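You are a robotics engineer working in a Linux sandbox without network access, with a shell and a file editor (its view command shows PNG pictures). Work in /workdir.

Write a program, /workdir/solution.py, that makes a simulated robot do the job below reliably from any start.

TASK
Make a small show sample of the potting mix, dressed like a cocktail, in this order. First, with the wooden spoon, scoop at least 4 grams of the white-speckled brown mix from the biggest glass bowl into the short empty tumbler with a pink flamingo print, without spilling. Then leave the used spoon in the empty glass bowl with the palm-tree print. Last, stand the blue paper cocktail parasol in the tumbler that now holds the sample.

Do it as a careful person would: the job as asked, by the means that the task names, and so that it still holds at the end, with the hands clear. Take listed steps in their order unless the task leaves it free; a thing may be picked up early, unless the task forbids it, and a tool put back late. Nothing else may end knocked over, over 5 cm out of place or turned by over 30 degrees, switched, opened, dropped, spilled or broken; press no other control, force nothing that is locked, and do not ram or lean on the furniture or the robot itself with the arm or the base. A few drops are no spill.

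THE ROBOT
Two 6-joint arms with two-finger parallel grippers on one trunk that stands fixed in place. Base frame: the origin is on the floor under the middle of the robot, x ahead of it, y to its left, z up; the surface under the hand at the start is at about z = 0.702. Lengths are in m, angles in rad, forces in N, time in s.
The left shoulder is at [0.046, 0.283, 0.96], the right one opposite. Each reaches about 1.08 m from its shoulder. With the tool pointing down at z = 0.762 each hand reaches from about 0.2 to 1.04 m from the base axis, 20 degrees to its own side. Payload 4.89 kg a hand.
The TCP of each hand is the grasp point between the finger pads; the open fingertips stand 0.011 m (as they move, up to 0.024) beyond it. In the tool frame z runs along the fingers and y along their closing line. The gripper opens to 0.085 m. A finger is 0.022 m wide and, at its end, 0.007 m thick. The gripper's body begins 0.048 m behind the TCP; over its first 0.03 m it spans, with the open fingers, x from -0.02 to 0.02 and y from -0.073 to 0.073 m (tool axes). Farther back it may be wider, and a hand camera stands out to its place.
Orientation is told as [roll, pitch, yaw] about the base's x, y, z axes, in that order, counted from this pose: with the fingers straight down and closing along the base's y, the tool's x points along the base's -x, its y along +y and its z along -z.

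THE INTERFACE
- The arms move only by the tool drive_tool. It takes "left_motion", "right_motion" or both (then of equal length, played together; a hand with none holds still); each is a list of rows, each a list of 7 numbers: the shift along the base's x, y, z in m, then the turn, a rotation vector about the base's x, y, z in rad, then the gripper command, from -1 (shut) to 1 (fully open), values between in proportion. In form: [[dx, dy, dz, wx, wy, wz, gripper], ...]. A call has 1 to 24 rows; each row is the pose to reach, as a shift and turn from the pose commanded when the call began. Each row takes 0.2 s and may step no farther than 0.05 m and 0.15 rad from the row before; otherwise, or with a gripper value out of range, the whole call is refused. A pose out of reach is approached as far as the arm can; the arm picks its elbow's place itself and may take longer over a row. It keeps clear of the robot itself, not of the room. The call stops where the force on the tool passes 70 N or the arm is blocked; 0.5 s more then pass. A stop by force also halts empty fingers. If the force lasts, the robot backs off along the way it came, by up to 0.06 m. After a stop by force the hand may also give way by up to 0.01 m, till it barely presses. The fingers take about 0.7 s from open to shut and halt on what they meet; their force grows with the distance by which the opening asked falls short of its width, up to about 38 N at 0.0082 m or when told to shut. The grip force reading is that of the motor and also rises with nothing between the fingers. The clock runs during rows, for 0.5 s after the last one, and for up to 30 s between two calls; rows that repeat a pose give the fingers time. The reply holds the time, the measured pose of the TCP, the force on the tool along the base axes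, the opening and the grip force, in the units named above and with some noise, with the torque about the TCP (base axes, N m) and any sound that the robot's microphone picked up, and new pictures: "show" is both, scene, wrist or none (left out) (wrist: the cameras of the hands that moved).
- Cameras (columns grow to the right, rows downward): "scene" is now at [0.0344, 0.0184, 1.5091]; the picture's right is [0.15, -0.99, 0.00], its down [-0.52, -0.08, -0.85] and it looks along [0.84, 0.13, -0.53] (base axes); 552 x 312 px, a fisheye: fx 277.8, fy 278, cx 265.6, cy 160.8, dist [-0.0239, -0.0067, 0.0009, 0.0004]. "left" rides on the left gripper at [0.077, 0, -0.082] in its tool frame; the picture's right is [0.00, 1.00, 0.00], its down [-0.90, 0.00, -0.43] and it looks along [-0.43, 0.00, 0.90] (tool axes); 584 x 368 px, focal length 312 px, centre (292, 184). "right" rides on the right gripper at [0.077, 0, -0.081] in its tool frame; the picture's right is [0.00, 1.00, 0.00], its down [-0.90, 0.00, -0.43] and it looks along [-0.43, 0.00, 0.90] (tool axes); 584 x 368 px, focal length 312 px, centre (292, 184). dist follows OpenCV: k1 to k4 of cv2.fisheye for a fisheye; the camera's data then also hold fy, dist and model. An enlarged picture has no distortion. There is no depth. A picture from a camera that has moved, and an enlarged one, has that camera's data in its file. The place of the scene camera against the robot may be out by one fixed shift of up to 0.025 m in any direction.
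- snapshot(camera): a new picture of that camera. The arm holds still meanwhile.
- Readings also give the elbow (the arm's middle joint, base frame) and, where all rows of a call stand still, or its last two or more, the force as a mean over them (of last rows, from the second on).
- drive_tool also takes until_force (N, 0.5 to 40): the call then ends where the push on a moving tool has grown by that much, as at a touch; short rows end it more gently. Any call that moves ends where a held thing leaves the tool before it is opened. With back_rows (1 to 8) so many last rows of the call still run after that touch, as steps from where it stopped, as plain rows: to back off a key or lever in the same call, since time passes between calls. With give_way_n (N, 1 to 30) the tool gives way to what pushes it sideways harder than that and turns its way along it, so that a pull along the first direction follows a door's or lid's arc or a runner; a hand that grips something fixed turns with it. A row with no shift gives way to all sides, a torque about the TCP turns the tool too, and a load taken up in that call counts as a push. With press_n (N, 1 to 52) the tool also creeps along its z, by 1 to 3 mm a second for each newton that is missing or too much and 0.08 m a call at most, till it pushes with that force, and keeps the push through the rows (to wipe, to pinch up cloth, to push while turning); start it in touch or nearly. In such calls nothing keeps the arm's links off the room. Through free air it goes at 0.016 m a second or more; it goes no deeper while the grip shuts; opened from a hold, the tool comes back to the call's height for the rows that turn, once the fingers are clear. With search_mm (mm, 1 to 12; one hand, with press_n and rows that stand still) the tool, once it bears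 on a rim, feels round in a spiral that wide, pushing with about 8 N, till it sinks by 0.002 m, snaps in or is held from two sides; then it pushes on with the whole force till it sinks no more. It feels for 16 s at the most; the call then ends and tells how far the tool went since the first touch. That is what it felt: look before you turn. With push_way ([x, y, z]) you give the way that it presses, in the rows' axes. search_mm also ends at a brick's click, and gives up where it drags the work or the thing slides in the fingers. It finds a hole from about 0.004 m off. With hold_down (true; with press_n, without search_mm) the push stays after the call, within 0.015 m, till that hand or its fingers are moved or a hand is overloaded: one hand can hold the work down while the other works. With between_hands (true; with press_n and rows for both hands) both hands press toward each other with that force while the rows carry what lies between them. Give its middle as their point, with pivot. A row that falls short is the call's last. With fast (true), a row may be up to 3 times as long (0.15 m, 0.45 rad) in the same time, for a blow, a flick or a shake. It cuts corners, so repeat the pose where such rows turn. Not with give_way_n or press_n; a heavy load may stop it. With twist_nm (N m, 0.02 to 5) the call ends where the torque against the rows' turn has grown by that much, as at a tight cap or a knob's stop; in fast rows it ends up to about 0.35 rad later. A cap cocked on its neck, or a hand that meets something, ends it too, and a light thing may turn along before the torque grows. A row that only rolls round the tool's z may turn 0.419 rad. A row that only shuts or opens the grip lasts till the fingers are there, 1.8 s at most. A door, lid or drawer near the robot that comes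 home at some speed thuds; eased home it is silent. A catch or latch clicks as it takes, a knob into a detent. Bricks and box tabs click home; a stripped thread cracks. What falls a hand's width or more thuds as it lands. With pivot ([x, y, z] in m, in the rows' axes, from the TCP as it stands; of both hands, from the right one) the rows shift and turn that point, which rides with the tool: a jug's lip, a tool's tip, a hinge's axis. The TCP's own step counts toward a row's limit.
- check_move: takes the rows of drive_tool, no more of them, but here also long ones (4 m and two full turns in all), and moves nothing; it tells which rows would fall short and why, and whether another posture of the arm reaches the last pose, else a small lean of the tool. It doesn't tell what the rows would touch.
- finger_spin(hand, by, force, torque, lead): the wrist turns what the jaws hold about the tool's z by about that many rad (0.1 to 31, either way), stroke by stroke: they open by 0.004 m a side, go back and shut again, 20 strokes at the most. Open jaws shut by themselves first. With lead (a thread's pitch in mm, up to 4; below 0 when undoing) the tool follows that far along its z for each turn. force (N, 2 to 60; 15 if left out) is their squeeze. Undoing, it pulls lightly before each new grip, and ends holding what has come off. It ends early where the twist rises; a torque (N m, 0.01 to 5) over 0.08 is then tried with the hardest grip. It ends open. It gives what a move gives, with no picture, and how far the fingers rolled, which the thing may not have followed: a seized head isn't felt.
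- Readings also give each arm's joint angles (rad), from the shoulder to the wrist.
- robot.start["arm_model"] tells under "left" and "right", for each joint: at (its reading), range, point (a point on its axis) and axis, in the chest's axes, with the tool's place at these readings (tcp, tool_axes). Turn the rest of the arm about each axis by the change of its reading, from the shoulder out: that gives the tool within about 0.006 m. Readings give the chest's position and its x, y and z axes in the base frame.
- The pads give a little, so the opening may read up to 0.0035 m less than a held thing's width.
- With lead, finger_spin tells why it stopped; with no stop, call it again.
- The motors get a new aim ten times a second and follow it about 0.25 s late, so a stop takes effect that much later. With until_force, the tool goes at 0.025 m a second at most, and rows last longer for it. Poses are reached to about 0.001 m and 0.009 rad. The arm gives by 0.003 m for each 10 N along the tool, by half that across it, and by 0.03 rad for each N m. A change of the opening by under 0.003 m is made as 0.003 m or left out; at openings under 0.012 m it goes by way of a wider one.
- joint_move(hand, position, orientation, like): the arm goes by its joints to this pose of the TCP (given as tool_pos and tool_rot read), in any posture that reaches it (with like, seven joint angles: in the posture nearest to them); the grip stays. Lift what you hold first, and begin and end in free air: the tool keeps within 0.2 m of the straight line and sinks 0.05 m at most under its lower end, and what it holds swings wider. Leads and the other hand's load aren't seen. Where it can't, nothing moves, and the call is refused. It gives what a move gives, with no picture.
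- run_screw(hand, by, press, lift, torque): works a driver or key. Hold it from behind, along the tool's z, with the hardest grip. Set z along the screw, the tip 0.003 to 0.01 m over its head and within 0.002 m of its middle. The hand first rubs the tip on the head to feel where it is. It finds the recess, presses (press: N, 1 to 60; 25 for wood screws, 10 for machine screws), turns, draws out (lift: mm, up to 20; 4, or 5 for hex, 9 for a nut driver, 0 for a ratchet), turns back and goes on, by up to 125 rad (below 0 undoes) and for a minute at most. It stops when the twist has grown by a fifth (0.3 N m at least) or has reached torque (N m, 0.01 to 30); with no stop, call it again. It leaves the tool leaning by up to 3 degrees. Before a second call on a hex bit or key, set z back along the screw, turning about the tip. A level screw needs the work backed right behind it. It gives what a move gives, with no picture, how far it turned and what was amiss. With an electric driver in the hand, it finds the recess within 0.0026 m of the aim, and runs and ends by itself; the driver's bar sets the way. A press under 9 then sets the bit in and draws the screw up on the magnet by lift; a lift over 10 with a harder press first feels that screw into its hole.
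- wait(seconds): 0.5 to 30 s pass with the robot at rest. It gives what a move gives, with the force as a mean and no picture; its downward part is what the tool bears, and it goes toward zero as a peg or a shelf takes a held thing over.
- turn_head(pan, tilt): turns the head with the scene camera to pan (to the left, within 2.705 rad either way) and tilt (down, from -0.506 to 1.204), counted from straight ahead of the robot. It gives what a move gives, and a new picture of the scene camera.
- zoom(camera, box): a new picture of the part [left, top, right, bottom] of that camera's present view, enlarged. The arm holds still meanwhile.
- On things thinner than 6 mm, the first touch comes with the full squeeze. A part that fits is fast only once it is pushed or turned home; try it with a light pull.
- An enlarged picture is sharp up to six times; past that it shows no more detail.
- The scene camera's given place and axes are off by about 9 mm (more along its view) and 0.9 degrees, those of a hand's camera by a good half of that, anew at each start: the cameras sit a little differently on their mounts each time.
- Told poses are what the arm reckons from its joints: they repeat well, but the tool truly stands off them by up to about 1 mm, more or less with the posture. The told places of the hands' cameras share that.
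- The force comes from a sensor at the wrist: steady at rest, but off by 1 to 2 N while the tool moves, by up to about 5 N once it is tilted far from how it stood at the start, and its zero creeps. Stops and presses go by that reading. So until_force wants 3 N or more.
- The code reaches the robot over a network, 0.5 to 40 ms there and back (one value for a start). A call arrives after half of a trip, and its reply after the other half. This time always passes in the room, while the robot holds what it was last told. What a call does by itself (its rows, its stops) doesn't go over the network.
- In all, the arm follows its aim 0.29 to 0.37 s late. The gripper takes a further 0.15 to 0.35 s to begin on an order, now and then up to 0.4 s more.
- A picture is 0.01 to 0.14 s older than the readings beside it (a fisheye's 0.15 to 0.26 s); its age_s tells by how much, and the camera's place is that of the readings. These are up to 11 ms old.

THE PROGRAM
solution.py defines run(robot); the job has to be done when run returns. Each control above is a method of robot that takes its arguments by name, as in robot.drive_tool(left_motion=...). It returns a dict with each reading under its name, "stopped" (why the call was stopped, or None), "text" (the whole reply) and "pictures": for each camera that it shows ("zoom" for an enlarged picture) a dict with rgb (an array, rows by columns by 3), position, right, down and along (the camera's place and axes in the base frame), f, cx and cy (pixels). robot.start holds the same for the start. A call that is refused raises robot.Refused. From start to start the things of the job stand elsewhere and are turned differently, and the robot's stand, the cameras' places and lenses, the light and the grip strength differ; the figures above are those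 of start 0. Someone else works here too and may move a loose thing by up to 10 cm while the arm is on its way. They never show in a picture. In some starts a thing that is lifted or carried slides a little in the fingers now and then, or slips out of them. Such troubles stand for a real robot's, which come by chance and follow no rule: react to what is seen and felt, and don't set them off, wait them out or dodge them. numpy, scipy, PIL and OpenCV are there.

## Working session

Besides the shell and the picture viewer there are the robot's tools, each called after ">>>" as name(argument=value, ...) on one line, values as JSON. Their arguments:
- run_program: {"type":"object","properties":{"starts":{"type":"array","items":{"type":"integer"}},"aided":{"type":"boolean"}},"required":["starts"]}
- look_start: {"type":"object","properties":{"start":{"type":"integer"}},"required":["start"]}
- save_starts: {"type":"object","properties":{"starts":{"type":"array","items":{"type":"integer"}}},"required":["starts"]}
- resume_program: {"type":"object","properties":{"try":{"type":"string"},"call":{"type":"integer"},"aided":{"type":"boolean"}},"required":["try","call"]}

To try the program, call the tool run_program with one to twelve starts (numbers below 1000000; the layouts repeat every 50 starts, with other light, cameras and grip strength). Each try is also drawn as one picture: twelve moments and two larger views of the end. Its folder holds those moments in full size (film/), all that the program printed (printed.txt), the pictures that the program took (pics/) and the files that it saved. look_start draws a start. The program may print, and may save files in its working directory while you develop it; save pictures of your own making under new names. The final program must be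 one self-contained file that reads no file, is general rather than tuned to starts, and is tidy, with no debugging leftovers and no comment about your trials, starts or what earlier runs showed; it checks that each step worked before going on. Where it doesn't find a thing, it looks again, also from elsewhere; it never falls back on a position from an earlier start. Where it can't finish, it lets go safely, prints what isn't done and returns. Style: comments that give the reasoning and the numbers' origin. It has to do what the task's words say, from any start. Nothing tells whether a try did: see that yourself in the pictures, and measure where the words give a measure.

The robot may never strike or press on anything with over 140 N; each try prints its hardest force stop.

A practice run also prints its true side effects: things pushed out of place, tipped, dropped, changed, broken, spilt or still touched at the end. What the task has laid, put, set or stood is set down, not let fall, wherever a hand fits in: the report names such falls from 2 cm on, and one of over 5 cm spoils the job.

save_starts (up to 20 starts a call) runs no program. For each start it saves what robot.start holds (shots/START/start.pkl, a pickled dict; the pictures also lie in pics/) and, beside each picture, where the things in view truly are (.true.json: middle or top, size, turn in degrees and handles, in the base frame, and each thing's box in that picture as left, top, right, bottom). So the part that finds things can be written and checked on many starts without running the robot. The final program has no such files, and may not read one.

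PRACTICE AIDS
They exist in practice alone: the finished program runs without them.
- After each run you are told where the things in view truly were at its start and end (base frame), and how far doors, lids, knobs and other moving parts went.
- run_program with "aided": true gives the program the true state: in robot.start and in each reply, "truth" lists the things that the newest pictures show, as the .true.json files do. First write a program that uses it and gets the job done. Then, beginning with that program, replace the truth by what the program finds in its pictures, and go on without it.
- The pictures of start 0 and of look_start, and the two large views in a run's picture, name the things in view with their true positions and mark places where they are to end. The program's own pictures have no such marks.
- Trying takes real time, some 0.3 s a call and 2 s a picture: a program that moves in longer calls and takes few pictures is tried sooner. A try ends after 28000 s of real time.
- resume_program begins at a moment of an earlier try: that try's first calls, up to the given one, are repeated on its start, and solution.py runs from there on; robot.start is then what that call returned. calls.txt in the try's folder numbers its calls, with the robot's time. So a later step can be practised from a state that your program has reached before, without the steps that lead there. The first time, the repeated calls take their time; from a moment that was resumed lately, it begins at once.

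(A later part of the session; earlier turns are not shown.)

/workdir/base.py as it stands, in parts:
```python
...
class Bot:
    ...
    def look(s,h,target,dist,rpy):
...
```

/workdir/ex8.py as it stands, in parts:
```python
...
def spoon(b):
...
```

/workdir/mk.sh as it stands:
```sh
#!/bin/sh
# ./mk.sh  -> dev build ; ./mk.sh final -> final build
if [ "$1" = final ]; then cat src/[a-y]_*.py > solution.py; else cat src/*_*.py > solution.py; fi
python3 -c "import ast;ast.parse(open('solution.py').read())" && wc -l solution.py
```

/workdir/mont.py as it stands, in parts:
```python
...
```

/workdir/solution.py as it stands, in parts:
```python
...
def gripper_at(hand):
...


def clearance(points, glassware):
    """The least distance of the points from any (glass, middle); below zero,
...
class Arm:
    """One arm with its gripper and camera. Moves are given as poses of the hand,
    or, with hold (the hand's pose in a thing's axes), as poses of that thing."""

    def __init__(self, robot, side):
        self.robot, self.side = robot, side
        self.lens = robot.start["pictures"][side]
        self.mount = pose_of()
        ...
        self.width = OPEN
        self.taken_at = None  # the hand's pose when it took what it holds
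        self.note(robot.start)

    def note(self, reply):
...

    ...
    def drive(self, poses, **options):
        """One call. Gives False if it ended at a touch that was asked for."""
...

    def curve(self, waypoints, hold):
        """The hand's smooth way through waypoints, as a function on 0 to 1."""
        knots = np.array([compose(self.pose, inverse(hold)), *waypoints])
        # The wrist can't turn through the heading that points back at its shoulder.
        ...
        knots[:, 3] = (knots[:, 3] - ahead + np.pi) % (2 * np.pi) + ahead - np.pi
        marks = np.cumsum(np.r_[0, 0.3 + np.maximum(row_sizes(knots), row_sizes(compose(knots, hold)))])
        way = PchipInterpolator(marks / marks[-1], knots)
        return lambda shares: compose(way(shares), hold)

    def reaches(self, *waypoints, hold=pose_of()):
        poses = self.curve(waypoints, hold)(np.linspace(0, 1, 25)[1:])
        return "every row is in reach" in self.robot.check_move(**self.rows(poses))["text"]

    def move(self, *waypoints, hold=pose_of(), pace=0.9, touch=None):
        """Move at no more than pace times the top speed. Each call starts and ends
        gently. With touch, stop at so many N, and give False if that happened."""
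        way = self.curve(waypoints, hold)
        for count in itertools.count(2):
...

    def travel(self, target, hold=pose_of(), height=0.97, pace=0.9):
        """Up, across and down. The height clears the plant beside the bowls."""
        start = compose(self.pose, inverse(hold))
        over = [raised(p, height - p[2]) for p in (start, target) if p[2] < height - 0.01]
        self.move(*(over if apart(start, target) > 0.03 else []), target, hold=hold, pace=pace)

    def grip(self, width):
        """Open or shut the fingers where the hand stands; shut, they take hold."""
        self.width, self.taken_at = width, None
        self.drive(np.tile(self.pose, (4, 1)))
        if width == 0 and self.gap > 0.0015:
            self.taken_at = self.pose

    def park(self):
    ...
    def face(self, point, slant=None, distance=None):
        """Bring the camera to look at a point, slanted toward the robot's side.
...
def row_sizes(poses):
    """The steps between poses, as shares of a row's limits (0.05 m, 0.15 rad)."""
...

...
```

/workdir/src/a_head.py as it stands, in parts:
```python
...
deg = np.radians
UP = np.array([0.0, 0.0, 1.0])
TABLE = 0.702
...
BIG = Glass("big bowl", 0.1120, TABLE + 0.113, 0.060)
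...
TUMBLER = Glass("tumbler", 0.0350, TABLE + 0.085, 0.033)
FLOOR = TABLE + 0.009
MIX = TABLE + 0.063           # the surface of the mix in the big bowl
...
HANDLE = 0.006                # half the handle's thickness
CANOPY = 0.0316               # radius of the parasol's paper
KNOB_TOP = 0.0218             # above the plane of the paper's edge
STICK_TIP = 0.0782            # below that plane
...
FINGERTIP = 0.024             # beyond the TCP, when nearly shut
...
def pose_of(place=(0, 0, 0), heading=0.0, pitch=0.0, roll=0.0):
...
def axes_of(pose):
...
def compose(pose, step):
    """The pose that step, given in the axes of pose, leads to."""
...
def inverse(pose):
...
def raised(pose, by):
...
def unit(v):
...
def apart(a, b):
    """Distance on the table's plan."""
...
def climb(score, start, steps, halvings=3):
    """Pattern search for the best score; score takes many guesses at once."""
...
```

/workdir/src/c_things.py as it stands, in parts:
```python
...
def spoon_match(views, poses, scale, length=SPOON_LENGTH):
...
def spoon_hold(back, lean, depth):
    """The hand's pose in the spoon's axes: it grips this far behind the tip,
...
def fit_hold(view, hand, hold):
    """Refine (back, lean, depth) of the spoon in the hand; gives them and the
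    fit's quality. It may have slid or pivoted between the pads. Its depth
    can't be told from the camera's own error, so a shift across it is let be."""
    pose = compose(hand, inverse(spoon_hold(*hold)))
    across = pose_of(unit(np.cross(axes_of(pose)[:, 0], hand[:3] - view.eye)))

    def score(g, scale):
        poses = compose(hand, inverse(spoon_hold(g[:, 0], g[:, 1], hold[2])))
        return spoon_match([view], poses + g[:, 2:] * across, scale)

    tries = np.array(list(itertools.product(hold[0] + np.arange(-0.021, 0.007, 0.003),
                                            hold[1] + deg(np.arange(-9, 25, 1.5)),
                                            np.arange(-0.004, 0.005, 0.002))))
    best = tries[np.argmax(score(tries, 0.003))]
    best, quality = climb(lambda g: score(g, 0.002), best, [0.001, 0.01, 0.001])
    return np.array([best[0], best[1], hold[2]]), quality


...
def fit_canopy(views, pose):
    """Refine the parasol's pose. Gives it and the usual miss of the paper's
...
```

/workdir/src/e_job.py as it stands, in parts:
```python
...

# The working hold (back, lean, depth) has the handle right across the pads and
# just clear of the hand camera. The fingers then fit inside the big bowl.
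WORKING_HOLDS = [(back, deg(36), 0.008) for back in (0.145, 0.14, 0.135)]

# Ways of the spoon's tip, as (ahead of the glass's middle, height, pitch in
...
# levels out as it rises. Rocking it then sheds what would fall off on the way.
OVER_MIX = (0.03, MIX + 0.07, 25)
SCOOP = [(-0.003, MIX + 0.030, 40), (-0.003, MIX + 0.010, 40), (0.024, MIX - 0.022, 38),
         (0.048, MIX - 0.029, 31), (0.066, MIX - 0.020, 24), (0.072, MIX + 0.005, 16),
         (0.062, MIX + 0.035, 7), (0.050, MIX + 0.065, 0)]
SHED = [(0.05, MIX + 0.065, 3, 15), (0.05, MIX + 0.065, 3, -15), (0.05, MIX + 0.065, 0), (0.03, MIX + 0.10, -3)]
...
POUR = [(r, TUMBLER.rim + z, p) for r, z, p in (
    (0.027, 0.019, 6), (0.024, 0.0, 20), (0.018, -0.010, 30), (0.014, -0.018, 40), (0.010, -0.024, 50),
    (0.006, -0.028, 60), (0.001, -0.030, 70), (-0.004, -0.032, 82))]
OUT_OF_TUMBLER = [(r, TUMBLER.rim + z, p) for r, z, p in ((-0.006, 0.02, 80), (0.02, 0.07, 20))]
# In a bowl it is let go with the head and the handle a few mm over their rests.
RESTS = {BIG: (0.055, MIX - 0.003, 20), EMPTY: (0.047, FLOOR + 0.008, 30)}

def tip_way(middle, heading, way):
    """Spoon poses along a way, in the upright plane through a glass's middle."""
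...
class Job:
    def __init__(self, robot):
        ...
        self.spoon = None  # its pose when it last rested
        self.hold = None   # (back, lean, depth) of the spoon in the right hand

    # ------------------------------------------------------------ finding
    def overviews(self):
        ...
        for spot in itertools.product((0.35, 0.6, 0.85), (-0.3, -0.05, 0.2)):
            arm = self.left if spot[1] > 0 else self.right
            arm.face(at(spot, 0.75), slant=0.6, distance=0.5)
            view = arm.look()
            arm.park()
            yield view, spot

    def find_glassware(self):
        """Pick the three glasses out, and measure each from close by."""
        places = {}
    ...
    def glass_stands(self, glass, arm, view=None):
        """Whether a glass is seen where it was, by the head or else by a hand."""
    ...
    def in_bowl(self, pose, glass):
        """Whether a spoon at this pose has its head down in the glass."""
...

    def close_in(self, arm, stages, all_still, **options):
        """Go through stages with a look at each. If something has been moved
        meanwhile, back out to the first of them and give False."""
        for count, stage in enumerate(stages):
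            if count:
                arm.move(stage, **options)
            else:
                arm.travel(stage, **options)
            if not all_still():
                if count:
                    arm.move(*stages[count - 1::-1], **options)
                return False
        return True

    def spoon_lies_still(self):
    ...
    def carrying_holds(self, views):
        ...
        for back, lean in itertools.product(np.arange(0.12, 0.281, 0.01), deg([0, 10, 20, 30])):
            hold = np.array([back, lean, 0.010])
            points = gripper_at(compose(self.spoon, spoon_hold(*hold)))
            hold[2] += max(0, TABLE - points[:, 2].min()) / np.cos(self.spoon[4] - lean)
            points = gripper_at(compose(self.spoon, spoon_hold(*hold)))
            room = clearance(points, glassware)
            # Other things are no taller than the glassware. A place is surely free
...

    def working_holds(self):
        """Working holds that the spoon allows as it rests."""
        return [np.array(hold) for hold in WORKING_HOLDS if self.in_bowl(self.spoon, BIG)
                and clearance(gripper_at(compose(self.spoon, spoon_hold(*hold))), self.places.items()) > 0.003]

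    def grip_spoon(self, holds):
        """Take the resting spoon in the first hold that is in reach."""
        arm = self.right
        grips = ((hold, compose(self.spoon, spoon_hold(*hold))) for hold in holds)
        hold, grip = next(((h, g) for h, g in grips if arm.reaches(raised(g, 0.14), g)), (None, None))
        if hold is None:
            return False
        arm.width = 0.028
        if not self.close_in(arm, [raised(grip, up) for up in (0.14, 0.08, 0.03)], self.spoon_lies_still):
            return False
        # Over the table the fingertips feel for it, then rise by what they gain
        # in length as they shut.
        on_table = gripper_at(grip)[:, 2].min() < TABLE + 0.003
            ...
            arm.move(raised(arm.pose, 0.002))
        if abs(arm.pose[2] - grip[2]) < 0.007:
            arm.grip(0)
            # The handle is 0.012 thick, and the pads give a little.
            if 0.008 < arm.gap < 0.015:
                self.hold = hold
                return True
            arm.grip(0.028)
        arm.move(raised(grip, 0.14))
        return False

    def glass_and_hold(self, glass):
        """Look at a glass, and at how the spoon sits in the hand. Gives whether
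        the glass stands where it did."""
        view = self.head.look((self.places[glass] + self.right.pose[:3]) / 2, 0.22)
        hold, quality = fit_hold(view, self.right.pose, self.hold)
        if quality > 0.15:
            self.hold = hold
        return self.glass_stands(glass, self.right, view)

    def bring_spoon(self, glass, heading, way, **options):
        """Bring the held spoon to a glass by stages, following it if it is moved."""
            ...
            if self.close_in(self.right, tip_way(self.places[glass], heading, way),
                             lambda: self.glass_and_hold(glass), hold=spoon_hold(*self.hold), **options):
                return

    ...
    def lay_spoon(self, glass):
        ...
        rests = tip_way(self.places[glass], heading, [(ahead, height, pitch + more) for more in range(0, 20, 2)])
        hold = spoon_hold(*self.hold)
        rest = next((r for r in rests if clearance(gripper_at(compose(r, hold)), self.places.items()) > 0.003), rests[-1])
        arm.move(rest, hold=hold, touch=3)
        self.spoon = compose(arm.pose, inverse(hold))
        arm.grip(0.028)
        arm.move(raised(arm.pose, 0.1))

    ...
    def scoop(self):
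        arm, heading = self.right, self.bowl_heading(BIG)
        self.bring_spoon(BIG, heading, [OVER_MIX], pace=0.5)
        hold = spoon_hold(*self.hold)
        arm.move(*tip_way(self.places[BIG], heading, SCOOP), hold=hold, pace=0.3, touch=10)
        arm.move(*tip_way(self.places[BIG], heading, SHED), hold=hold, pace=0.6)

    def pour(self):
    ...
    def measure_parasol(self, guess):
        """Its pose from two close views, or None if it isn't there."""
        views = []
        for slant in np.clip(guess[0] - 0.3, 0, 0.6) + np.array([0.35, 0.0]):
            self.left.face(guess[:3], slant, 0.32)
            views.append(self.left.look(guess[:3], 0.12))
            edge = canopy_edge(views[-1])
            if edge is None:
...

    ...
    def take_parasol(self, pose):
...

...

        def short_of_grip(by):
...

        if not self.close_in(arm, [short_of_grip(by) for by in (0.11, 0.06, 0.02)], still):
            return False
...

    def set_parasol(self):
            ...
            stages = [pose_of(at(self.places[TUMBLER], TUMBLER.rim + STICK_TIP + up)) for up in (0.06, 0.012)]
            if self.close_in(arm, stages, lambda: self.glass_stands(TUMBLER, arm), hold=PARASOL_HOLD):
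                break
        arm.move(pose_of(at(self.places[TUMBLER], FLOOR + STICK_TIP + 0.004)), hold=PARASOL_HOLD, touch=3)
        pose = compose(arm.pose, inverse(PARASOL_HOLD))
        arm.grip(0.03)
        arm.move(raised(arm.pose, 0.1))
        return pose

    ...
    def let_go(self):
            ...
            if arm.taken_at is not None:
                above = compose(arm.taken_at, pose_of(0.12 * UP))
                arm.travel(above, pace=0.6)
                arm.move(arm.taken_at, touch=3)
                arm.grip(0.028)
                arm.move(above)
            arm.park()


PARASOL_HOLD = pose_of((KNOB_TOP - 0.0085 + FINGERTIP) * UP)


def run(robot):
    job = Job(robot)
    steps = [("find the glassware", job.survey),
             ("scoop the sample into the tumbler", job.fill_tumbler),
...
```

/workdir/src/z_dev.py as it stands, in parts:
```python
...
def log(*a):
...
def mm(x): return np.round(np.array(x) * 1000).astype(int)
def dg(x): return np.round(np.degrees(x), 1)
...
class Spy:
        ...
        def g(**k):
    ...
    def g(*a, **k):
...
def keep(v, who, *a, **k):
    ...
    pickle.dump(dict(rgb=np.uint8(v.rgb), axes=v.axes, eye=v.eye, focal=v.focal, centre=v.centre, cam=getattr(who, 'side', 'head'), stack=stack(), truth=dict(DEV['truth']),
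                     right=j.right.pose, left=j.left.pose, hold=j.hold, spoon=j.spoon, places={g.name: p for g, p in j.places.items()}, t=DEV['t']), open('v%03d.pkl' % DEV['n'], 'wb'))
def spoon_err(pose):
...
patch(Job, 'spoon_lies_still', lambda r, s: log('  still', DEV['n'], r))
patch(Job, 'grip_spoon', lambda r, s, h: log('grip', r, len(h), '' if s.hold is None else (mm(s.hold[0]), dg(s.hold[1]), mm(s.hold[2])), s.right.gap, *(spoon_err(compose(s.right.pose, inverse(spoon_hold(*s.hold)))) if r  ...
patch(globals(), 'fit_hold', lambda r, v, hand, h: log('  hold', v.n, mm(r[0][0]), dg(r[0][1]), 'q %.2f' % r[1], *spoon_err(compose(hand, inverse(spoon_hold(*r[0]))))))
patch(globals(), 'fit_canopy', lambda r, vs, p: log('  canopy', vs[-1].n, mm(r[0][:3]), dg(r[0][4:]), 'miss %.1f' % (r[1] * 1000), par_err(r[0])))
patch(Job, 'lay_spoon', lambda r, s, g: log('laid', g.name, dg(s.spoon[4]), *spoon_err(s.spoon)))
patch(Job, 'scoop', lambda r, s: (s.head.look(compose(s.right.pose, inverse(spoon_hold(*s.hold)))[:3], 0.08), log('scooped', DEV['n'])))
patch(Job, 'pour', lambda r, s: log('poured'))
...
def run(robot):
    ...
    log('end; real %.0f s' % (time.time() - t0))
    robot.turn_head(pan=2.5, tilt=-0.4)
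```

```bash
cd /workdir && cp -r src src_bak1 && python3 - <<'EOF'
import re
def sub(path, old, new, count=1):
    s = open(path).read()
    assert s.count(old) >= 1, (path, old)
    if count == 1: assert s.count(old) == 1, (path, old, s.count(old))
    open(path, 'w').write(s.replace(old, new))

# ---- things: hold as a pose
sub('src/c_things.py', '''    """Refine (back, lean, depth) of the spoon in the hand; gives them and the
    fit's quality. It may have slid or pivoted between the pads. Its depth
    can't be told from the camera's own error, so a shift across it is let be."""
    pose = compose(hand, inverse(spoon_hold(*hold)))
    across = pose_of(unit(np.cross(axes_of(pose)[:, 0], hand[:3] - view.eye)))

    def score(g, scale):
        poses = compose(hand, inverse(spoon_hold(g[:, 0], g[:, 1], hold[2])))
        return spoon_match([view], poses + g[:, 2:] * across, scale)

    tries = np.array(list(itertools.product(hold[0] + np.arange(-0.021, 0.007, 0.003),
                                            hold[1] + deg(np.arange(-9, 25, 1.5)),
                                            np.arange(-0.004, 0.005, 0.002))))
    best = tries[np.argmax(score(tries, 0.003))]
    best, quality = climb(lambda g: score(g, 0.002), best, [0.001, 0.01, 0.001])
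    return np.array([best[0], best[1], hold[2]]), quality
''', '''    """Refine the hand's hold on the spoon; gives it and the fit's quality. The
    spoon may have slid or pivoted between the pads. Its depth can't be told
    from the camera's own error, so a shift across it is let be."""
    lean = -hold[4]
    back, depth = -hold[0] - hold[2] * np.tan(lean), hold[2] / np.cos(lean)
    across = pose_of(unit(np.cross(axes_of(compose(hand, inverse(hold)))[:, 0], hand[:3] - view.eye)))

    def score(g, scale):
        poses = compose(hand, inverse(spoon_hold(g[:, 0], g[:, 1], depth)))
        return spoon_match([view], poses + g[:, 2:] * across, scale)

    guesses = np.array(list(itertools.product(back + np.arange(-0.021, 0.007, 0.003),
                                              lean + deg(np.arange(-9, 25, 1.5)),
                                              np.arange(-0.004, 0.005, 0.002))))
    best = guesses[np.argmax(score(guesses, 0.003))]
    best, quality = climb(lambda g: score(g, 0.002), best, [0.001, 0.01, 0.001])
    return spoon_hold(best[0], best[1], depth), quality
''')

# ---- arm keeps the hold
p = 'src/d_robot.py'
sub(p, '''    """One arm with its gripper and camera. Moves are given as poses of the hand,
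    or, with hold (the hand's pose in a thing's axes), as poses of that thing."""
''', '''    """One arm with its gripper and camera. Moves are given as poses of the thing
    that it holds, or of the hand while that is empty."""
''')
sub(p, '''        self.taken_at = None  # the hand's pose when it took what it holds
        self.note(robot.start)
''', '''        self.release()
        self.note(robot.start)

    def release(self):
        self.hold = pose_of()  # the hand's pose in the held thing's axes
        self.taken_at = None   # that thing's pose when it was taken

    @property
    def place(self):
        return compose(self.pose, inverse(self.hold))
''')
sub(p, '''            self.taken_at = None
            raise Slipped''', '''            self.release()
            raise Slipped''')
sub(p, '''    def curve(self, waypoints, hold):''', '''    def curve(self, waypoints):''')
sub(p, '''np.array([compose(self.pose, inverse(hold)), *waypoints])''', '''np.array([self.place, *waypoints])''')
sub(p, '''row_sizes(compose(knots, hold)))])''', '''row_sizes(compose(knots, self.hold)))])''')
sub(p, '''compose(way(shares), hold)''', '''compose(way(shares), self.hold)''')
sub(p, '''    def reaches(self, *waypoints, hold=pose_of()):
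        poses = self.curve(waypoints, hold)(''', '''    def reaches(self, *waypoints):
        poses = self.curve(waypoints)(''')
sub(p, '''    def move(self, *waypoints, hold=pose_of(), pace=0.9, touch=None):''', '''    def move(self, *waypoints, pace=0.9, touch=None):''')
sub(p, '''way = self.curve(waypoints, hold)''', '''way = self.curve(waypoints)''')
sub(p, '''    def travel(self, target, hold=pose_of(), height=0.97, pace=0.9):
        """Up, across and down. The height clears the plant beside the bowls."""
        start = compose(self.pose, inverse(hold))
        over = [raised(p, height - p[2]) for p in (start, target) if p[2] < height - 0.01]
        self.move(*(over if apart(start, target) > 0.03 else []), target, hold=hold, pace=pace)

    def grip(self, width):
        """Open or shut the fingers where the hand stands; shut, they take hold."""
        self.width, self.taken_at = width, None
        self.drive(np.tile(self.pose, (4, 1)))
        if width == 0 and self.gap > 0.0015:
            self.taken_at = self.pose
''', '''    def travel(self, target, height=0.97, pace=0.9):
        """Up, across and down. The height clears the plant beside the bowls."""
        over = [raised(p, height - p[2]) for p in (self.place, target) if p[2] < height - 0.01]
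        self.move(*(over if apart(self.place, target) > 0.03 else []), target, pace=pace)

    def fingers(self, width):
        self.release()
        self.width = width
        self.drive(np.tile(self.pose, (4, 1)))

    def take(self, hold, thickness):
        """Shut on a thing. Gives whether it is held; if not, it opens again."""
        width = self.width
        self.fingers(0)
        # The pads give, so the opening may read up to 0.0035 short.
        if not max(0.002, thickness - 0.004) < self.gap < thickness + 0.003:
            self.fingers(width)
            return False
        self.hold = hold
        self.taken_at = self.place
        return True
''')

p = 'src/e_job.py'
sub(p, '''WORKING_HOLDS = [(back, deg(36), 0.008) for back in (0.145, 0.14, 0.135)]
''', '''WORKING_HOLDS = [spoon_hold(back, deg(36), 0.008) for back in (0.145, 0.14, 0.135)]
# The fingertips take the top 0.0085 of the parasol's knob, and stay off its paper.
PARASOL_HOLD = pose_of((KNOB_TOP - 0.0085 + FINGERTIP) * UP)
''')
sub(p, '''The working hold (back, lean, depth) has''', '''The working hold has''')
sub(p, '''

PARASOL_HOLD = pose_of((KNOB_TOP - 0.0085 + FINGERTIP) * UP)


def run''', '''

def run''')
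sub(p, '''OVER_MIX = (0.03, MIX + 0.07, 25)
''', '''OVER_MIX = [(0.04, BIG.rim + 0.07, 5), (0.01, MIX + 0.06, 32)]
''')
sub(p, '''EMPTY: (0.047, FLOOR + 0.008, 30)}''', '''EMPTY: (0.050, FLOOR + 0.002, 32)}''')
sub(p, '''        self.hold = None   # (back, lean, depth) of the spoon in the right hand
''', '')
sub(p, '''    def close_in(self, arm, stages, all_still, **options):
        """Go through stages with a look at each. If something has been moved
        meanwhile, back out to the first of them and give False."""
        for count, stage in enumerate(stages):
            if count:
                arm.move(stage, **options)
            else:
                arm.travel(stage, **options)
            if not all_still():
                if count:
                    arm.move(*stages[count - 1::-1], **options)
                return False
        return True
''', '''    def close_in(self, arm, stages, all_still, pace=0.9):
        """Go through stages with a look at each. If something has been moved
        meanwhile, back out to the first of them and give False."""
        way_back = []
        for stage in stages:
            (arm.move if way_back else arm.travel)(stage, pace=pace)
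            if not all_still():
                if way_back:
                    arm.move(*way_back, pace=pace)
                return False
            way_back.insert(0, stage)
        return True
''')
sub(p, '''            hold = np.array([back, lean, 0.010])
            points = gripper_at(compose(self.spoon, spoon_hold(*hold)))
            hold[2] += max(0, TABLE - points[:, 2].min()) / np.cos(self.spoon[4] - lean)
            points = gripper_at(compose(self.spoon, spoon_hold(*hold)))
''', '''            # As deep a hold as the table allows.
            sunk = TABLE - gripper_at(compose(self.spoon, spoon_hold(back, lean, 0.010)))[:, 2].min()
            hold = spoon_hold(back, lean, 0.010 + max(0, sunk) / np.cos(self.spoon[4] - lean))
            points = gripper_at(compose(self.spoon, hold))
''')
sub(p, '''        return [np.array(hold) for hold in WORKING_HOLDS if self.in_bowl(self.spoon, BIG)
                and clearance(gripper_at(compose(self.spoon, spoon_hold(*hold))), self.places.items()) > 0.003]''',
'''        return [hold for hold in WORKING_HOLDS if self.in_bowl(self.spoon, BIG)
                and clearance(gripper_at(compose(self.spoon, hold)), self.places.items()) > 0.003]''')
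sub(p, '''compose(self.spoon, spoon_hold(*hold))) for hold in holds)''', '''compose(self.spoon, hold)) for hold in holds)''')
sub(p, '''        if abs(arm.pose[2] - grip[2]) < 0.007:
            arm.grip(0)
            # The handle is 0.012 thick, and the pads give a little.
            if 0.008 < arm.gap < 0.015:
                self.hold = hold
                return True
            arm.grip(0.028)
''', '''        if abs(arm.pose[2] - grip[2]) < 0.007 and arm.take(hold, 2 * HANDLE):
            return True
''')
sub(p, '''        view = self.head.look((self.places[glass] + self.right.pose[:3]) / 2, 0.22)
        hold, quality = fit_hold(view, self.right.pose, self.hold)
        if quality > 0.15:
            self.hold = hold
        return self.glass_stands(glass, self.right, view)

    def bring_spoon(self, glass, heading, way, **options):''', '''        arm = self.right
        view = self.head.look((self.places[glass] + arm.pose[:3]) / 2, 0.22)
        # Once the spoon dips, the gripper hides its head.
        if arm.place[4] < deg(10):
            hold, quality = fit_hold(view, arm.pose, arm.hold)
            if quality > 0.2:
                arm.hold = hold
        return self.glass_stands(glass, arm, view)

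    def bring_spoon(self, glass, heading, way, pace):''')
sub(p, '''lambda: self.glass_and_hold(glass), hold=spoon_hold(*self.hold), **options):''', '''lambda: self.glass_and_hold(glass), pace):''')
sub(p, '''        hold = spoon_hold(*self.hold)
        rest = next((r for r in rests if clearance(gripper_at(compose(r, hold)), self.places.items()) > 0.003), rests[-1])
        arm.move(rest, hold=hold, touch=3)
        self.spoon = compose(arm.pose, inverse(hold))
        arm.grip(0.028)
''', '''        free = (r for r in rests if clearance(gripper_at(compose(r, arm.hold)), self.places.items()) > 0.003)
        arm.move(next(free, rests[-1]), touch=3)
        self.spoon = arm.place
        arm.fingers(0.028)
''')
sub(p, '''        self.bring_spoon(BIG, heading, [OVER_MIX], pace=0.5)
        hold = spoon_hold(*self.hold)
        arm.move(*tip_way(self.places[BIG], heading, SCOOP), hold=hold, pace=0.3, touch=10)
        arm.move(*tip_way(self.places[BIG], heading, SHED), hold=hold, pace=0.6)
''', '''        self.bring_spoon(BIG, heading, OVER_MIX, pace=0.6)
        arm.move(*tip_way(self.places[BIG], heading, SCOOP), pace=0.3, touch=10)
        arm.move(*tip_way(self.places[BIG], heading, SHED), pace=0.6)
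''')
sub(p, '''        hold = spoon_hold(*self.hold)
        arm.move(*tip_way(self.places[TUMBLER], heading, POUR), hold=hold, pace=0.35)
        arm.move(*tip_way(self.places[TUMBLER], heading, OUT_OF_TUMBLER), hold=hold, pace=0.7)
''', '''        arm.move(*tip_way(self.places[TUMBLER], heading, POUR), pace=0.35)
        arm.move(*tip_way(self.places[TUMBLER], heading, OUT_OF_TUMBLER), pace=0.7)
''')
sub(p, '''        views = []
        for slant in np.clip(guess[0] - 0.3, 0, 0.6) + np.array([0.35, 0.0]):
            self.left.face(guess[:3], slant, 0.32)
            views.append(self.left.look(guess[:3], 0.12))
''', '''        views = []
        for slant, half in ((0.35, 0.12), (0.0, 0.08)):
            self.left.face(guess[:3], slant + np.clip(guess[0] - 0.3, 0, 0.6), 0.32)
            views.append(self.left.look(guess[:3], half))
''')
sub(p, '''        arm = self.left
        arm.width = 0.02

        def still():
            nonlocal pose
            old, (pose, miss) = pose, fit_canopy([arm.look(pose[:3], 0.055)], pose)
            return miss < 0.001 and np.linalg.norm(pose[:3] - old[:3]) < 0.006
''', '''        arm, views = self.left, []
        arm.width = 0.02

        def still():
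            """The looks on the way in also measure it anew, and better."""
            nonlocal pose
            views.append(arm.look(pose[:3], 0.055))
            seen, miss = fit_canopy(views[-1:], pose)
            if miss > 0.001 or np.linalg.norm(seen[:3] - pose[:3]) > (0.006 if views[1:] else 0.015):
                return False
            pose, _ = fit_canopy(views, seen)
            return True
''')
sub(p, '''[short_of_grip(by) for by in (0.11, 0.06, 0.02)], still):''', '''map(short_of_grip, (0.11, 0.06, 0.02)), still):''')
sub(p, '''        arm.grip(0)
        if not 0.002 < arm.gap < 0.006:
            arm.grip(0.02)
        arm.move(short_of_grip(0.115), pace=0.6)
        return arm.taken_at is not None
''', '''        taken = arm.take(PARASOL_HOLD, KNOB)
        arm.move(compose(arm.place, pose_of(0.115 * UP)), pace=0.6)
        return taken
''')
sub(p, '''lambda: self.glass_stands(TUMBLER, arm), hold=PARASOL_HOLD):''', '''lambda: self.glass_stands(TUMBLER, arm)):''')
sub(p, '''STICK_TIP + 0.004)), hold=PARASOL_HOLD, touch=3)
        pose = compose(arm.pose, inverse(PARASOL_HOLD))
        arm.grip(0.03)
''', '''STICK_TIP + 0.004)), touch=3)
        pose = arm.place
        arm.fingers(0.03)
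''')
sub(p, '''                above = compose(arm.taken_at, pose_of(0.12 * UP))
                arm.travel(above, pace=0.6)
                arm.move(arm.taken_at, touch=3)
                arm.grip(0.028)
                arm.move(above)
''', '''                arm.travel(raised(arm.taken_at, 0.12), pace=0.6)
                arm.move(arm.taken_at, touch=3)
                arm.fingers(0.028)
                arm.move(raised(arm.pose, 0.12))
''')
sub('src/a_head.py', '''KNOB_TOP = 0.0218 ''', '''KNOB = 0.004                  # thickness of the knob on top of it
KNOB_TOP = 0.0218 ''')

p = 'src/z_dev.py'
sub(p, "hold=j.hold,", "hold=j.right.hold,")
sub(p, '''log('grip', r, len(h), '' if s.hold is None else (mm(s.hold[0]), dg(s.hold[1]), mm(s.hold[2])), s.right.gap, *(spoon_err(compose(s.right.pose, inverse(spoon_hold(*s.hold)))) if r else '')))''',
 '''log('grip', r, len(h), mm(s.right.hold[[0, 2]]), dg(-s.right.hold[4]), s.right.gap, *(spoon_err(s.right.place) if r else '')))''')
sub(p, '''log('  hold', v.n, mm(r[0][0]), dg(r[0][1]), 'q %.2f' % r[1], *spoon_err(compose(hand, inverse(spoon_hold(*r[0]))))))''',
 '''log('  hold', v.n, mm(r[0][[0, 2]]), dg(-r[0][4]), 'q %.2f' % r[1], *spoon_err(compose(hand, inverse(r[0])))))''')
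sub(p, '''s.head.look(compose(s.right.pose, inverse(spoon_hold(*s.hold)))[:3], 0.08)''', '''s.head.look(s.right.place[:3], 0.08)''')
sub(p, '''    robot.turn_head(pan=2.5, tilt=-0.4)
''', '')
EOF
./mk.sh; grep -n "arm.grip\|self.hold\b" src/e_job.py
```

```text
1199 solution.py
```

>>> run_program(starts=[0,1,2,4,5,9], aided=true)

```text
start 0: the program ran to its end; ended at 273 s after 155 calls; force stops 0; side effects: none; picture: runs/022_start0/film.png
truly, at the start (base frame, m): wooden spoon middle [0.545, -0.165, 0.71], turned 88.0 degrees; big palm-print bowl middle [0.9, -0.105, 0.758], turned -90.0 degrees; flamingo tumbler middle [0.387, -0.022, 0.745], turned 75.0 degrees; medium palm-print bowl middle [0.675, -0.175, 0.742], turned -85.0 degrees; paper cocktail parasol middle [0.921, 0.12, 0.83], turned -85.0 degrees; small nursery pot middle [0.595, -0.42, 0.744], turned -90.0 degrees; potted climbing plant middle [0.79, -0.37, 0.815], turned -90.0 degrees; small flamingo bowl middle [0.71, 0.195, 0.738], turned -35.0 degrees; plain glass tumbler middle [0.615, 0.325, 0.745], turned -20.0 degrees; palm-print tumbler middle [0.74, 0.335, 0.745], turned 0.0 degrees; flour scoop middle [0.565, 0.13, 0.723], turned -86.0 degrees; flamingo stirrer middle [0.938, 0.129, 0.808], turned -89.0 degrees; spotted paper straw middle [0.942, 0.115, 0.825], turned -88.0 degrees; small palm-print bowl middle [0.725, 0.025, 0.738], turned -70.0 degrees; potted tradescantia middle [0.909, 0.259, 0.863], turned -90.0 degrees; kitchen scale middle [0.635, -0.625, 0.711], turned -90.0 degrees
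truly, at the end (base frame, m): wooden spoon middle [0.825, -0.13, 0.808], turned 16.0 degrees; big palm-print bowl middle [0.9, -0.105, 0.758], turned -90.0 degrees; flamingo tumbler middle [0.387, -0.022, 0.745], turned 75.0 degrees; medium palm-print bowl middle [0.675, -0.175, 0.742], turned -85.0 degrees; paper cocktail parasol middle [0.921, 0.12, 0.83], turned -85.0 degrees; small nursery pot middle [0.595, -0.42, 0.744], turned -90.0 degrees
truly, parts that move: left table drawer slides from 0 (shut) to 300 (open) mm: 0 at the start, 0 to 0 on the way, 0 at the end
count 11.2
count 15.8
Stopped: the right arm stopped short (out of reach). Not done: leave the spoon in the empty bowl; stand the parasol in the tumbler

start 1: the program ran to its end; ended at 485 s after 260 calls; force stops 0; side effects: none; picture: runs/022_start1/film.png
truly, at the start (base frame, m): wooden spoon middle [0.545, -0.115, 0.71], turned 88.0 degrees; big palm-print bowl middle [0.9, -0.056, 0.758], turned -90.0 degrees; flamingo tumbler middle [0.391, 0.049, 0.745], turned -131.0 degrees; medium palm-print bowl middle [0.675, -0.125, 0.742], turned -85.0 degrees; paper cocktail parasol middle [0.921, 0.169, 0.83], turned -85.0 degrees; potted climbing plant middle [0.79, -0.32, 0.815], turned -90.0 degrees; flour scoop middle [0.565, 0.18, 0.723], turned -86.0 degrees; small flamingo bowl middle [0.71, 0.245, 0.738], turned -35.0 degrees; small nursery pot middle [0.595, -0.37, 0.744], turned -90.0 degrees; plain glass tumbler middle [0.615, 0.375, 0.745], turned -20.0 degrees; small palm-print bowl middle [0.725, 0.075, 0.738], turned -70.0 degrees; palm-print tumbler middle [0.74, 0.385, 0.745], turned 0.0 degrees; flamingo tumbler middle [0.979, -0.21, 0.745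], turned -90.0 degrees; potted tradescantia middle [0.909, 0.308, 0.863], turned -90.0 degrees; tall flamingo glass middle [0.929, 0.17, 0.782], turned -90.0 degrees; kitchen scale middle [0.635, -0.575, 0.711], turned -90.0 degrees
truly, at the end (base frame, m): wooden spoon middle [0.822, -0.083, 0.81], turned 18.0 degrees; big palm-print bowl middle [0.9, -0.056, 0.758], turned -90.0 degrees; flamingo tumbler middle [0.391, 0.049, 0.745], turned -131.0 degrees; medium palm-print bowl middle [0.675, -0.125, 0.742], turned -85.0 degrees; paper cocktail parasol middle [0.921, 0.169, 0.83], turned -85.0 degrees; small nursery pot middle [0.595, -0.37, 0.744], turned -90.0 degrees; plain glass tumbler middle [0.615, 0.375, 0.745], turned -20.0 degrees
truly, parts that move: kitchen scale tare button slides from 0 (shut) to 2 (open) mm: -0 at the start, -0 to -0 on the way, -0 at the end; left table drawer slides from 0 (shut) to 300 (open) mm: 0 at the start, 0 to 0 on the way, 0 at the end
count 13.9
count 14.1
count 14.6
count 16.2
Stopped: the right arm stopped short (out of reach). Not done: leave the spoon in the empty bowl; stand the parasol in the tumbler

start 2: the program ran to its end; ended at 460 s after 247 calls; force stops 0; side effects: none; picture: runs/022_start2/film.png
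truly, at the start (base frame, m): wooden spoon middle [0.595, -0.165, 0.71], turned 88.0 degrees; big palm-print bowl middle [0.95, -0.106, 0.758], turned -90.0 degrees; flamingo tumbler middle [0.448, 0.01, 0.745], turned -57.0 degrees; medium palm-print bowl middle [0.725, -0.175, 0.742], turned -85.0 degrees; paper cocktail parasol middle [0.971, 0.119, 0.83], turned -85.0 degrees; plain glass tumbler middle [0.665, 0.325, 0.745], turned -20.0 degrees; small flamingo bowl middle [0.76, 0.195, 0.738], turned -35.0 degrees; palm-print tumbler middle [0.79, 0.335, 0.745], turned 0.0 degrees; flour scoop middle [0.615, 0.13, 0.723], turned -86.0 degrees; small nursery pot middle [0.645, -0.42, 0.744], turned -90.0 degrees; potted climbing plant middle [0.84, -0.37, 0.815], turned -90.0 degrees; small palm-print bowl middle [0.775, 0.025, 0.738], turned -70.0 degrees; potted tradescantia middle [0.959, 0.258, 0.863], turned -90.0 degrees
truly, at the end (base frame, m): wooden spoon middle [0.87, -0.13, 0.81], turned 16.0 degrees; big palm-print bowl middle [0.95, -0.106, 0.758], turned -90.0 degrees; flamingo tumbler middle [0.448, 0.01, 0.745], turned -57.0 degrees; medium palm-print bowl middle [0.725, -0.175, 0.742], turned -85.0 degrees; paper cocktail parasol middle [0.971, 0.119, 0.83], turned -85.0 degrees
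truly, parts that move: left table drawer slides from 0 (shut) to 300 (open) mm: 0 at the start, 0 to 0 on the way, 0 at the end; right table drawer slides from 0 (shut) to 300 (open) mm: 0 at the start, 0 to 0 on the way, 0 at the end
count 12.2
count 13.4
count 12.3
count 15.0
Stopped: the right arm stopped short (out of reach). Not done: leave the spoon in the empty bowl; stand the parasol in the tumbler

start 4: the program ran to its end; ended at 275 s after 162 calls; force stops 0; side effects: none; picture: runs/022_start4/film.png
truly, at the start (base frame, m): wooden spoon middle [0.595, -0.115, 0.71], turned 88.0 degrees; big palm-print bowl middle [0.95, -0.055, 0.758], turned -90.0 degrees; flamingo tumbler middle [0.426, 0.004, 0.745], turned -168.0 degrees; medium palm-print bowl middle [0.725, -0.125, 0.742], turned -85.0 degrees; paper cocktail parasol middle [0.971, 0.17, 0.83], turned -85.0 degrees; small nursery pot middle [0.645, -0.37, 0.744], turned -90.0 degrees; potted climbing plant middle [0.84, -0.32, 0.815], turned -90.0 degrees; plain glass tumbler middle [0.665, 0.375, 0.745], turned -20.0 degrees; small flamingo bowl middle [0.76, 0.245, 0.738], turned -35.0 degrees; palm-print tumbler middle [0.79, 0.385, 0.745], turned 0.0 degrees; kitchen scale middle [0.685, -0.575, 0.711], turned -90.0 degrees; flour scoop middle [0.615, 0.18, 0.723], turned -86.0 degrees; kitchen scale tare button middle [0.599, -0.63, 0.721], slid to -0.0 (shut 0.0, open 0.002); flamingo stirrer middle [0.988, 0.179, 0.808], turned -89.0 degrees; potted tradescantia middle [0.959, 0.309, 0.863], turned -90.0 degrees; small palm-print bowl middle [0.775, 0.075, 0.738], turned -70.0 degrees
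truly, at the end (base frame, m): wooden spoon middle [0.875, -0.084, 0.81], turned 19.0 degrees; big palm-print bowl middle [0.95, -0.055, 0.758], turned -90.0 degrees; flamingo tumbler middle [0.426, 0.004, 0.745], turned -167.0 degrees; medium palm-print bowl middle [0.725, -0.125, 0.742], turned -85.0 degrees; paper cocktail parasol middle [0.971, 0.17, 0.83], turned -85.0 degrees
truly, parts that move: kitchen scale tare button slides from 0 (shut) to 2 (open) mm: -0 at the start, -0 to -0 on the way, -0 at the end; left table drawer slides from 0 (shut) to 300 (open) mm: 0 at the start, 0 to 0 on the way, 0 at the end; right table drawer slides from 0 (shut) to 300 (open) mm: 0 at the start, 0 to 0 on the way, 0 at the end
count 14.6
count 16.9
Stopped: the right arm stopped short (out of reach). Not done: leave the spoon in the empty bowl; stand the parasol in the tumbler

start 5: the program ran to its end; ended at 278 s after 157 calls; force stops 0; side effects: none; picture: runs/022_start5/film.png
truly, at the start (base frame, m): wooden spoon middle [0.545, -0.115, 0.71], turned 88.0 degrees; big palm-print bowl middle [0.9, -0.056, 0.758], turned -90.0 degrees; flamingo tumbler middle [0.413, -0.037, 0.745], turned -17.0 degrees; medium palm-print bowl middle [0.675, -0.125, 0.742], turned -85.0 degrees; paper cocktail parasol middle [0.921, 0.169, 0.83], turned -85.0 degrees; potted climbing plant middle [0.79, -0.32, 0.815], turned -90.0 degrees; small nursery pot middle [0.595, -0.37, 0.744], turned -90.0 degrees; plain glass tumbler middle [0.615, 0.375, 0.745], turned -20.0 degrees; small flamingo bowl middle [0.71, 0.245, 0.738], turned -35.0 degrees; flour scoop middle [0.565, 0.18, 0.723], turned -86.0 degrees; palm-print tumbler middle [0.74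, 0.385, 0.745], turned 0.0 degrees; kitchen scale middle [0.635, -0.575, 0.711], turned -90.0 degrees; small palm-print bowl middle [0.725, 0.075, 0.738], turned -70.0 degrees; flamingo stirrer middle [0.938, 0.179, 0.808], turned -89.0 degrees; potted tradescantia middle [0.909, 0.308, 0.863], turned -90.0 degrees; flamingo tumbler middle [0.979, -0.21, 0.745], turned -90.0 degrees
truly, at the end (base frame, m): wooden spoon middle [0.822, -0.081, 0.809], turned 20.0 degrees; big palm-print bowl middle [0.9, -0.056, 0.758], turned -90.0 degrees; flamingo tumbler middle [0.413, -0.037, 0.745], turned -17.0 degrees; medium palm-print bowl middle [0.675, -0.125, 0.742], turned -85.0 degrees; paper cocktail parasol middle [0.921, 0.169, 0.83], turned -85.0 degrees; small nursery pot middle [0.595, -0.37, 0.744], turned -90.0 degrees; plain glass tumbler middle [0.615, 0.375, 0.745], turned -20.0 degrees
truly, parts that move: kitchen scale tare button slides from 0 (shut) to 2 (open) mm: -0 at the start, -0 to -0 on the way, -0 at the end; left table drawer slides from 0 (shut) to 300 (open) mm: 0 at the start, 0 to 0 on the way, 0 at the end
count 12.4
count 20.4
Stopped: the right arm stopped short (out of reach). Not done: leave the spoon in the empty bowl; stand the parasol in the tumbler

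start 9: the program ran to its end; ended at 275 s after 159 calls; force stops 0; side effects: none; picture: runs/022_start9/film.png
truly, at the start (base frame, m): wooden spoon middle [0.545, -0.065, 0.71], turned 88.0 degrees; big palm-print bowl middle [0.9, -0.006, 0.758], turned -90.0 degrees; flamingo tumbler middle [0.4, 0.021, 0.745], turned 151.0 degrees; medium palm-print bowl middle [0.675, -0.075, 0.742], turned -85.0 degrees; paper cocktail parasol middle [0.921, 0.219, 0.83], turned -85.0 degrees; potted climbing plant middle [0.79, -0.27, 0.815], turned -90.0 degrees; palm-print tumbler middle [0.74, 0.435, 0.745], turned 0.0 degrees; small flamingo bowl middle [0.71, 0.295, 0.738], turned -35.0 degrees; plain glass tumbler middle [0.615, 0.425, 0.745], turned -20.0 degrees; small nursery pot middle [0.595, -0.32, 0.744], turned -90.0 degrees; potted tradescantia middle [0.909, 0.358, 0.863], turned -90.0 degrees; flamingo stirrer middle [0.938, 0.229, 0.808], turned -89.0 degrees; flour scoop middle [0.565, 0.23, 0.723], turned -86.0 degrees; tall flamingo glass middle [0.929, 0.22, 0.782], turned -90.0 degrees; small palm-print bowl middle [0.725, 0.125, 0.738], turned -70.0 degrees; kitchen scale middle [0.635, -0.525, 0.711], turned -90.0 degrees
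truly, at the end (base frame, m): wooden spoon middle [0.828, -0.038, 0.809], turned 23.0 degrees; big palm-print bowl middle [0.9, -0.006, 0.758], turned -90.0 degrees; flamingo tumbler middle [0.4, 0.021, 0.745], turned 151.0 degrees; medium palm-print bowl middle [0.675, -0.075, 0.742], turned -85.0 degrees; paper cocktail parasol middle [0.921, 0.219, 0.83], turned -85.0 degrees; plain glass tumbler middle [0.615, 0.425, 0.745], turned -20.0 degrees; small nursery pot middle [0.595, -0.32, 0.744], turned -90.0 degrees; kitchen scale tare button middle [0.549, -0.58, 0.721], slid to -0.0 (shut 0.0, open 0.002)
truly, parts that move: kitchen scale tare button slides from 0 (shut) to 2 (open) mm: -0 at the start, -0 to -0 on the way, -0 at the end; left table drawer slides from 0 (shut) to 300 (open) mm: 0 at the start, 0 to 0 on the way, 0 at the end; right table drawer slides from 0 (shut) to 300 (open) mm: 0 at the start, 0 to 0 on the way, 0 at the end
count 14.0
count 17.2
Stopped: the right arm stopped short (out of reach). Not done: leave the spoon in the empty bowl; stand the parasol in the tumbler
```

```bash
cd /workdir && grep -v "track\|still" runs/022_start0/log.txt | cut -c1-170; echo; tail -8 runs/022_start9/log.txt | cut -c1-200; tail -3 runs/022_start0/calls.txt | cut -c1-600
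```

```text
  8.4 mount left [-2 -6  2] -0.1
 15.4 mount right [3 0 0] 0.7
 29.4 head True [-27  -2  20] ('tumbler', [388, -22], array([1, 0])) ('empty bowl', [676, -176], array([ 1, -1])) ('big bowl', [904, -106], array([ 4, -1]))
 36.8 spoon 8 [555 -15 701] [87.7  0.9] q 0.59 err c [-1, 4, 5] h [0, 4, 4]
 49.4    stop: stopped in row 2 (right hand): the force fill_tumbler>take_spoon_to_work>grip_spoon
 52.2    * MOVED wooden spoon [4 0 0] tilt 2 fill_tumbler>take_spoon_to_work>grip_spoon
 52.2 grip True 29 [-260   21] 0.0 0.0123 err c [0, 0, 2] h [0, 0, 2]
 63.1   hold 13 [-265   21] -0.6 q 0.40 err c [-6, -1, 1] h [-5, -1, 2]
 69.3    * MOVED wooden spoon [ 2  0 -5] tilt 20 fill_tumbler>take_spoon_to_work>lay_spoon
 70.7 laid big bowl 19.5 err c [-2, -1, -3] h [-2, 0, -2]
 74.6 spoon 15 [955 -96 762] [15.7 19.1] q 0.47 err c [0, 1, 0] h [1, 1, 2]
 83.2 grip True 3 [-150    6] 36.0 0.0109 err c [1, 0, 0] h [2, -1, 2]
 84.8   hold 20 [-158    6] 37.6 q 0.33 err c [-8, -1, 0] h [-7, 1, 0]
105.9 scooped 22
113.9   hold 23 [-152    6] 36.9 q 0.34 err c [-2, 0, 0] h [-1, 0, 0]
115.1   hold 24 [-152    6] 37.1 q 0.33 err c [-1, 0, 0] h [-1, 0, 1]
130.4 poured
140.9   hold 25 [-154    6] 37.2 q 0.38 err c [-3, -1, -1] h [-2, 1, 0]
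147.4    * MOVED wooden spoon [ 1  1 -5] tilt 25 fill_tumbler>lay_spoon
148.8 laid big bowl 19.9 err c [0, 0, -5] h [0, 1, 0]
157.4 count 28 11.2
161.5 spoon 29 [952 -94 748] [16.1 23.6] q 0.47 err c [-2, 1, 1] h [-1, 1, 2]
169.8 grip True 3 [-150    6] 36.0 0.0109 err c [-2, -1, 0] h [-1, 0, 1]
171.7   hold 34 [-153    6] 36.7 q 0.35 err c [-4, -1, 0] h [-4, 0, 0]
192.6 scooped 36
200.6   hold 37 [-149    6] 36.5 q 0.33 err c [-1, 0, 0] h [-1, 0, 0]
201.8   hold 38 [-149    6] 37.2 q 0.33 err c [0, 0, -1] h [0, 0, 0]
217.2 poured
227.7   hold 39 [-151    6] 36.7 q 0.38 err c [-3, -1, -1] h [-3, 0, 1]
233.9    * MOVED wooden spoon [ 4  2 -6] tilt 27 fill_tumbler>lay_spoon
235.3 laid big bowl 19.9 err c [3, 0, -5] h [3, 0, 0]
243.9 count 42 15.8
248.0 spoon 43 [957 -94 746] [15.6 23.8] q 0.45 err c [-1, 1, 1] h [-1, 0, 1]
256.7 grip True 51 [-220   10] 0.0 0.0119 err c [-1, 0, -1] h [0, -1, 1]
259.3    text: right hand out of reach, approached as far as the arm can: row 9 (row 9: joint 3 at its end (1 is at the shoulder); short by 0.019 m and 0.0 rad) leave_spo
273.3 end; real 281 s

252.3   still 46 True
253.5   track 47 empty bowl 0.0 q 0.61 [2 0]
253.5   track 47 big bowl 0.0 q 0.35 [2 0]
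253.5   still 47 True
257.5 grip True 51 [-250   10] 0.0 0.0122 err c [0, -1, -1] h [0, 0, 0]
259.5    text: right hand out of reach, approached as far as the arm can: row 7 (row 7: joint 3 at its end (1 is at the shoulder); short by 0.011 m and 0.0 rad) leave_spoon>lay_spoon>bring_spoon>close
266.9    stop: stopped in row 4 (right hand): the force let_go
274.7 end; real 287 s
153 267.7 s drive_tool
154 269.1 s drive_tool
155 273.3 s drive_tool
```

```bash
cd /workdir && cat > t.py <<'EOF'
exec(open('lib.py').read())
s=pickle.load(open('shots/0/start.pkl','rb'))
m=s['arm_model']['right']
print(type(m), m.keys() if isinstance(m,dict) else '')
for k,v in m.items():
    if k=='joints':
        for j in v: print(j)
    else: print(k,v)
import json
for t in json.load(open(glob.glob('shots/0/pics/*scene*.true.json')[0]))[:30] if True else []:
    if 'pot' in t['name'] or 'straw' in t['name']: print(t['name'],t.get('centre'),t.get('size'))
EOF
python3 t.py; ls *.py
```

```text
<class 'dict'> dict_keys(['at', 'range', 'point', 'axis', 'slides', 'tcp', 'tool_axes'])
at [-0.21293, 0.10263, 0.0, 1.65003, 1.75301, 1.57062, -0.2131]
range [[-2.96706, 2.96706], [-1.65806, 1.95477], [0.0, 0.0], [0.03491, 2.86234], [-1.15192, 4.76475], [-2.96706, 2.96706], [-3.05433, 3.05433]]
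point [[0.06, -0.42, 0.0], [0.0892, -0.2851, 0.0], [0.0892, -0.2851, 0.0], [0.104, -0.4224, 0.4228], [0.4809, -0.5038, 0.3519], [0.5077, -0.3797, 0.3519], [0.6055, -0.4008, 0.2519]]
axis [[0.0, 0.0, 1.0], [0.2113, 0.9774, 0.0], [0.0, 0.0, 0.0], [0.2113, 0.9774, 0.0], [-0.2113, -0.9774, 0.0], [-0.9774, 0.2113, -0.0003], [0.0003, 0.0001, -1.0]]
slides [False, False, False, False, False, False, False]
tcp [0.6055, -0.4008, 0.1098]
tool_axes [[-1.0, -0.0002, -0.0003], [-0.0002, 1.0, 0.0001], [0.0003, 0.0001, -1.0]]
base.py
ex1.py
ex10.py
ex10h.py
ex11.py
ex12.py
ex13.py
ex14.py
ex2.py
ex3.py
ex4.py
ex5.py
ex6.py
ex7.py
ex8.py
ex8h.py
ex9.py
kin.py
lib.py
mont.py
solution.py
t.py
t2.py
t3.py
tab.pyTraceback (most recent call last):
  File "/workdir/t.py", line 10, in <module>
    for t in json.load(open(glob.glob('shots/0/pics/*scene*.true.json')[0]))[:30] if True else []:
             ~~~~~~~~~~~~~~~~~~~~~~~~~~~~~~~~~~~~~~~~~~~~~~~~~~~~~~~~~~~~~~~^^^^^
KeyError: slice(None, 30, None)
```

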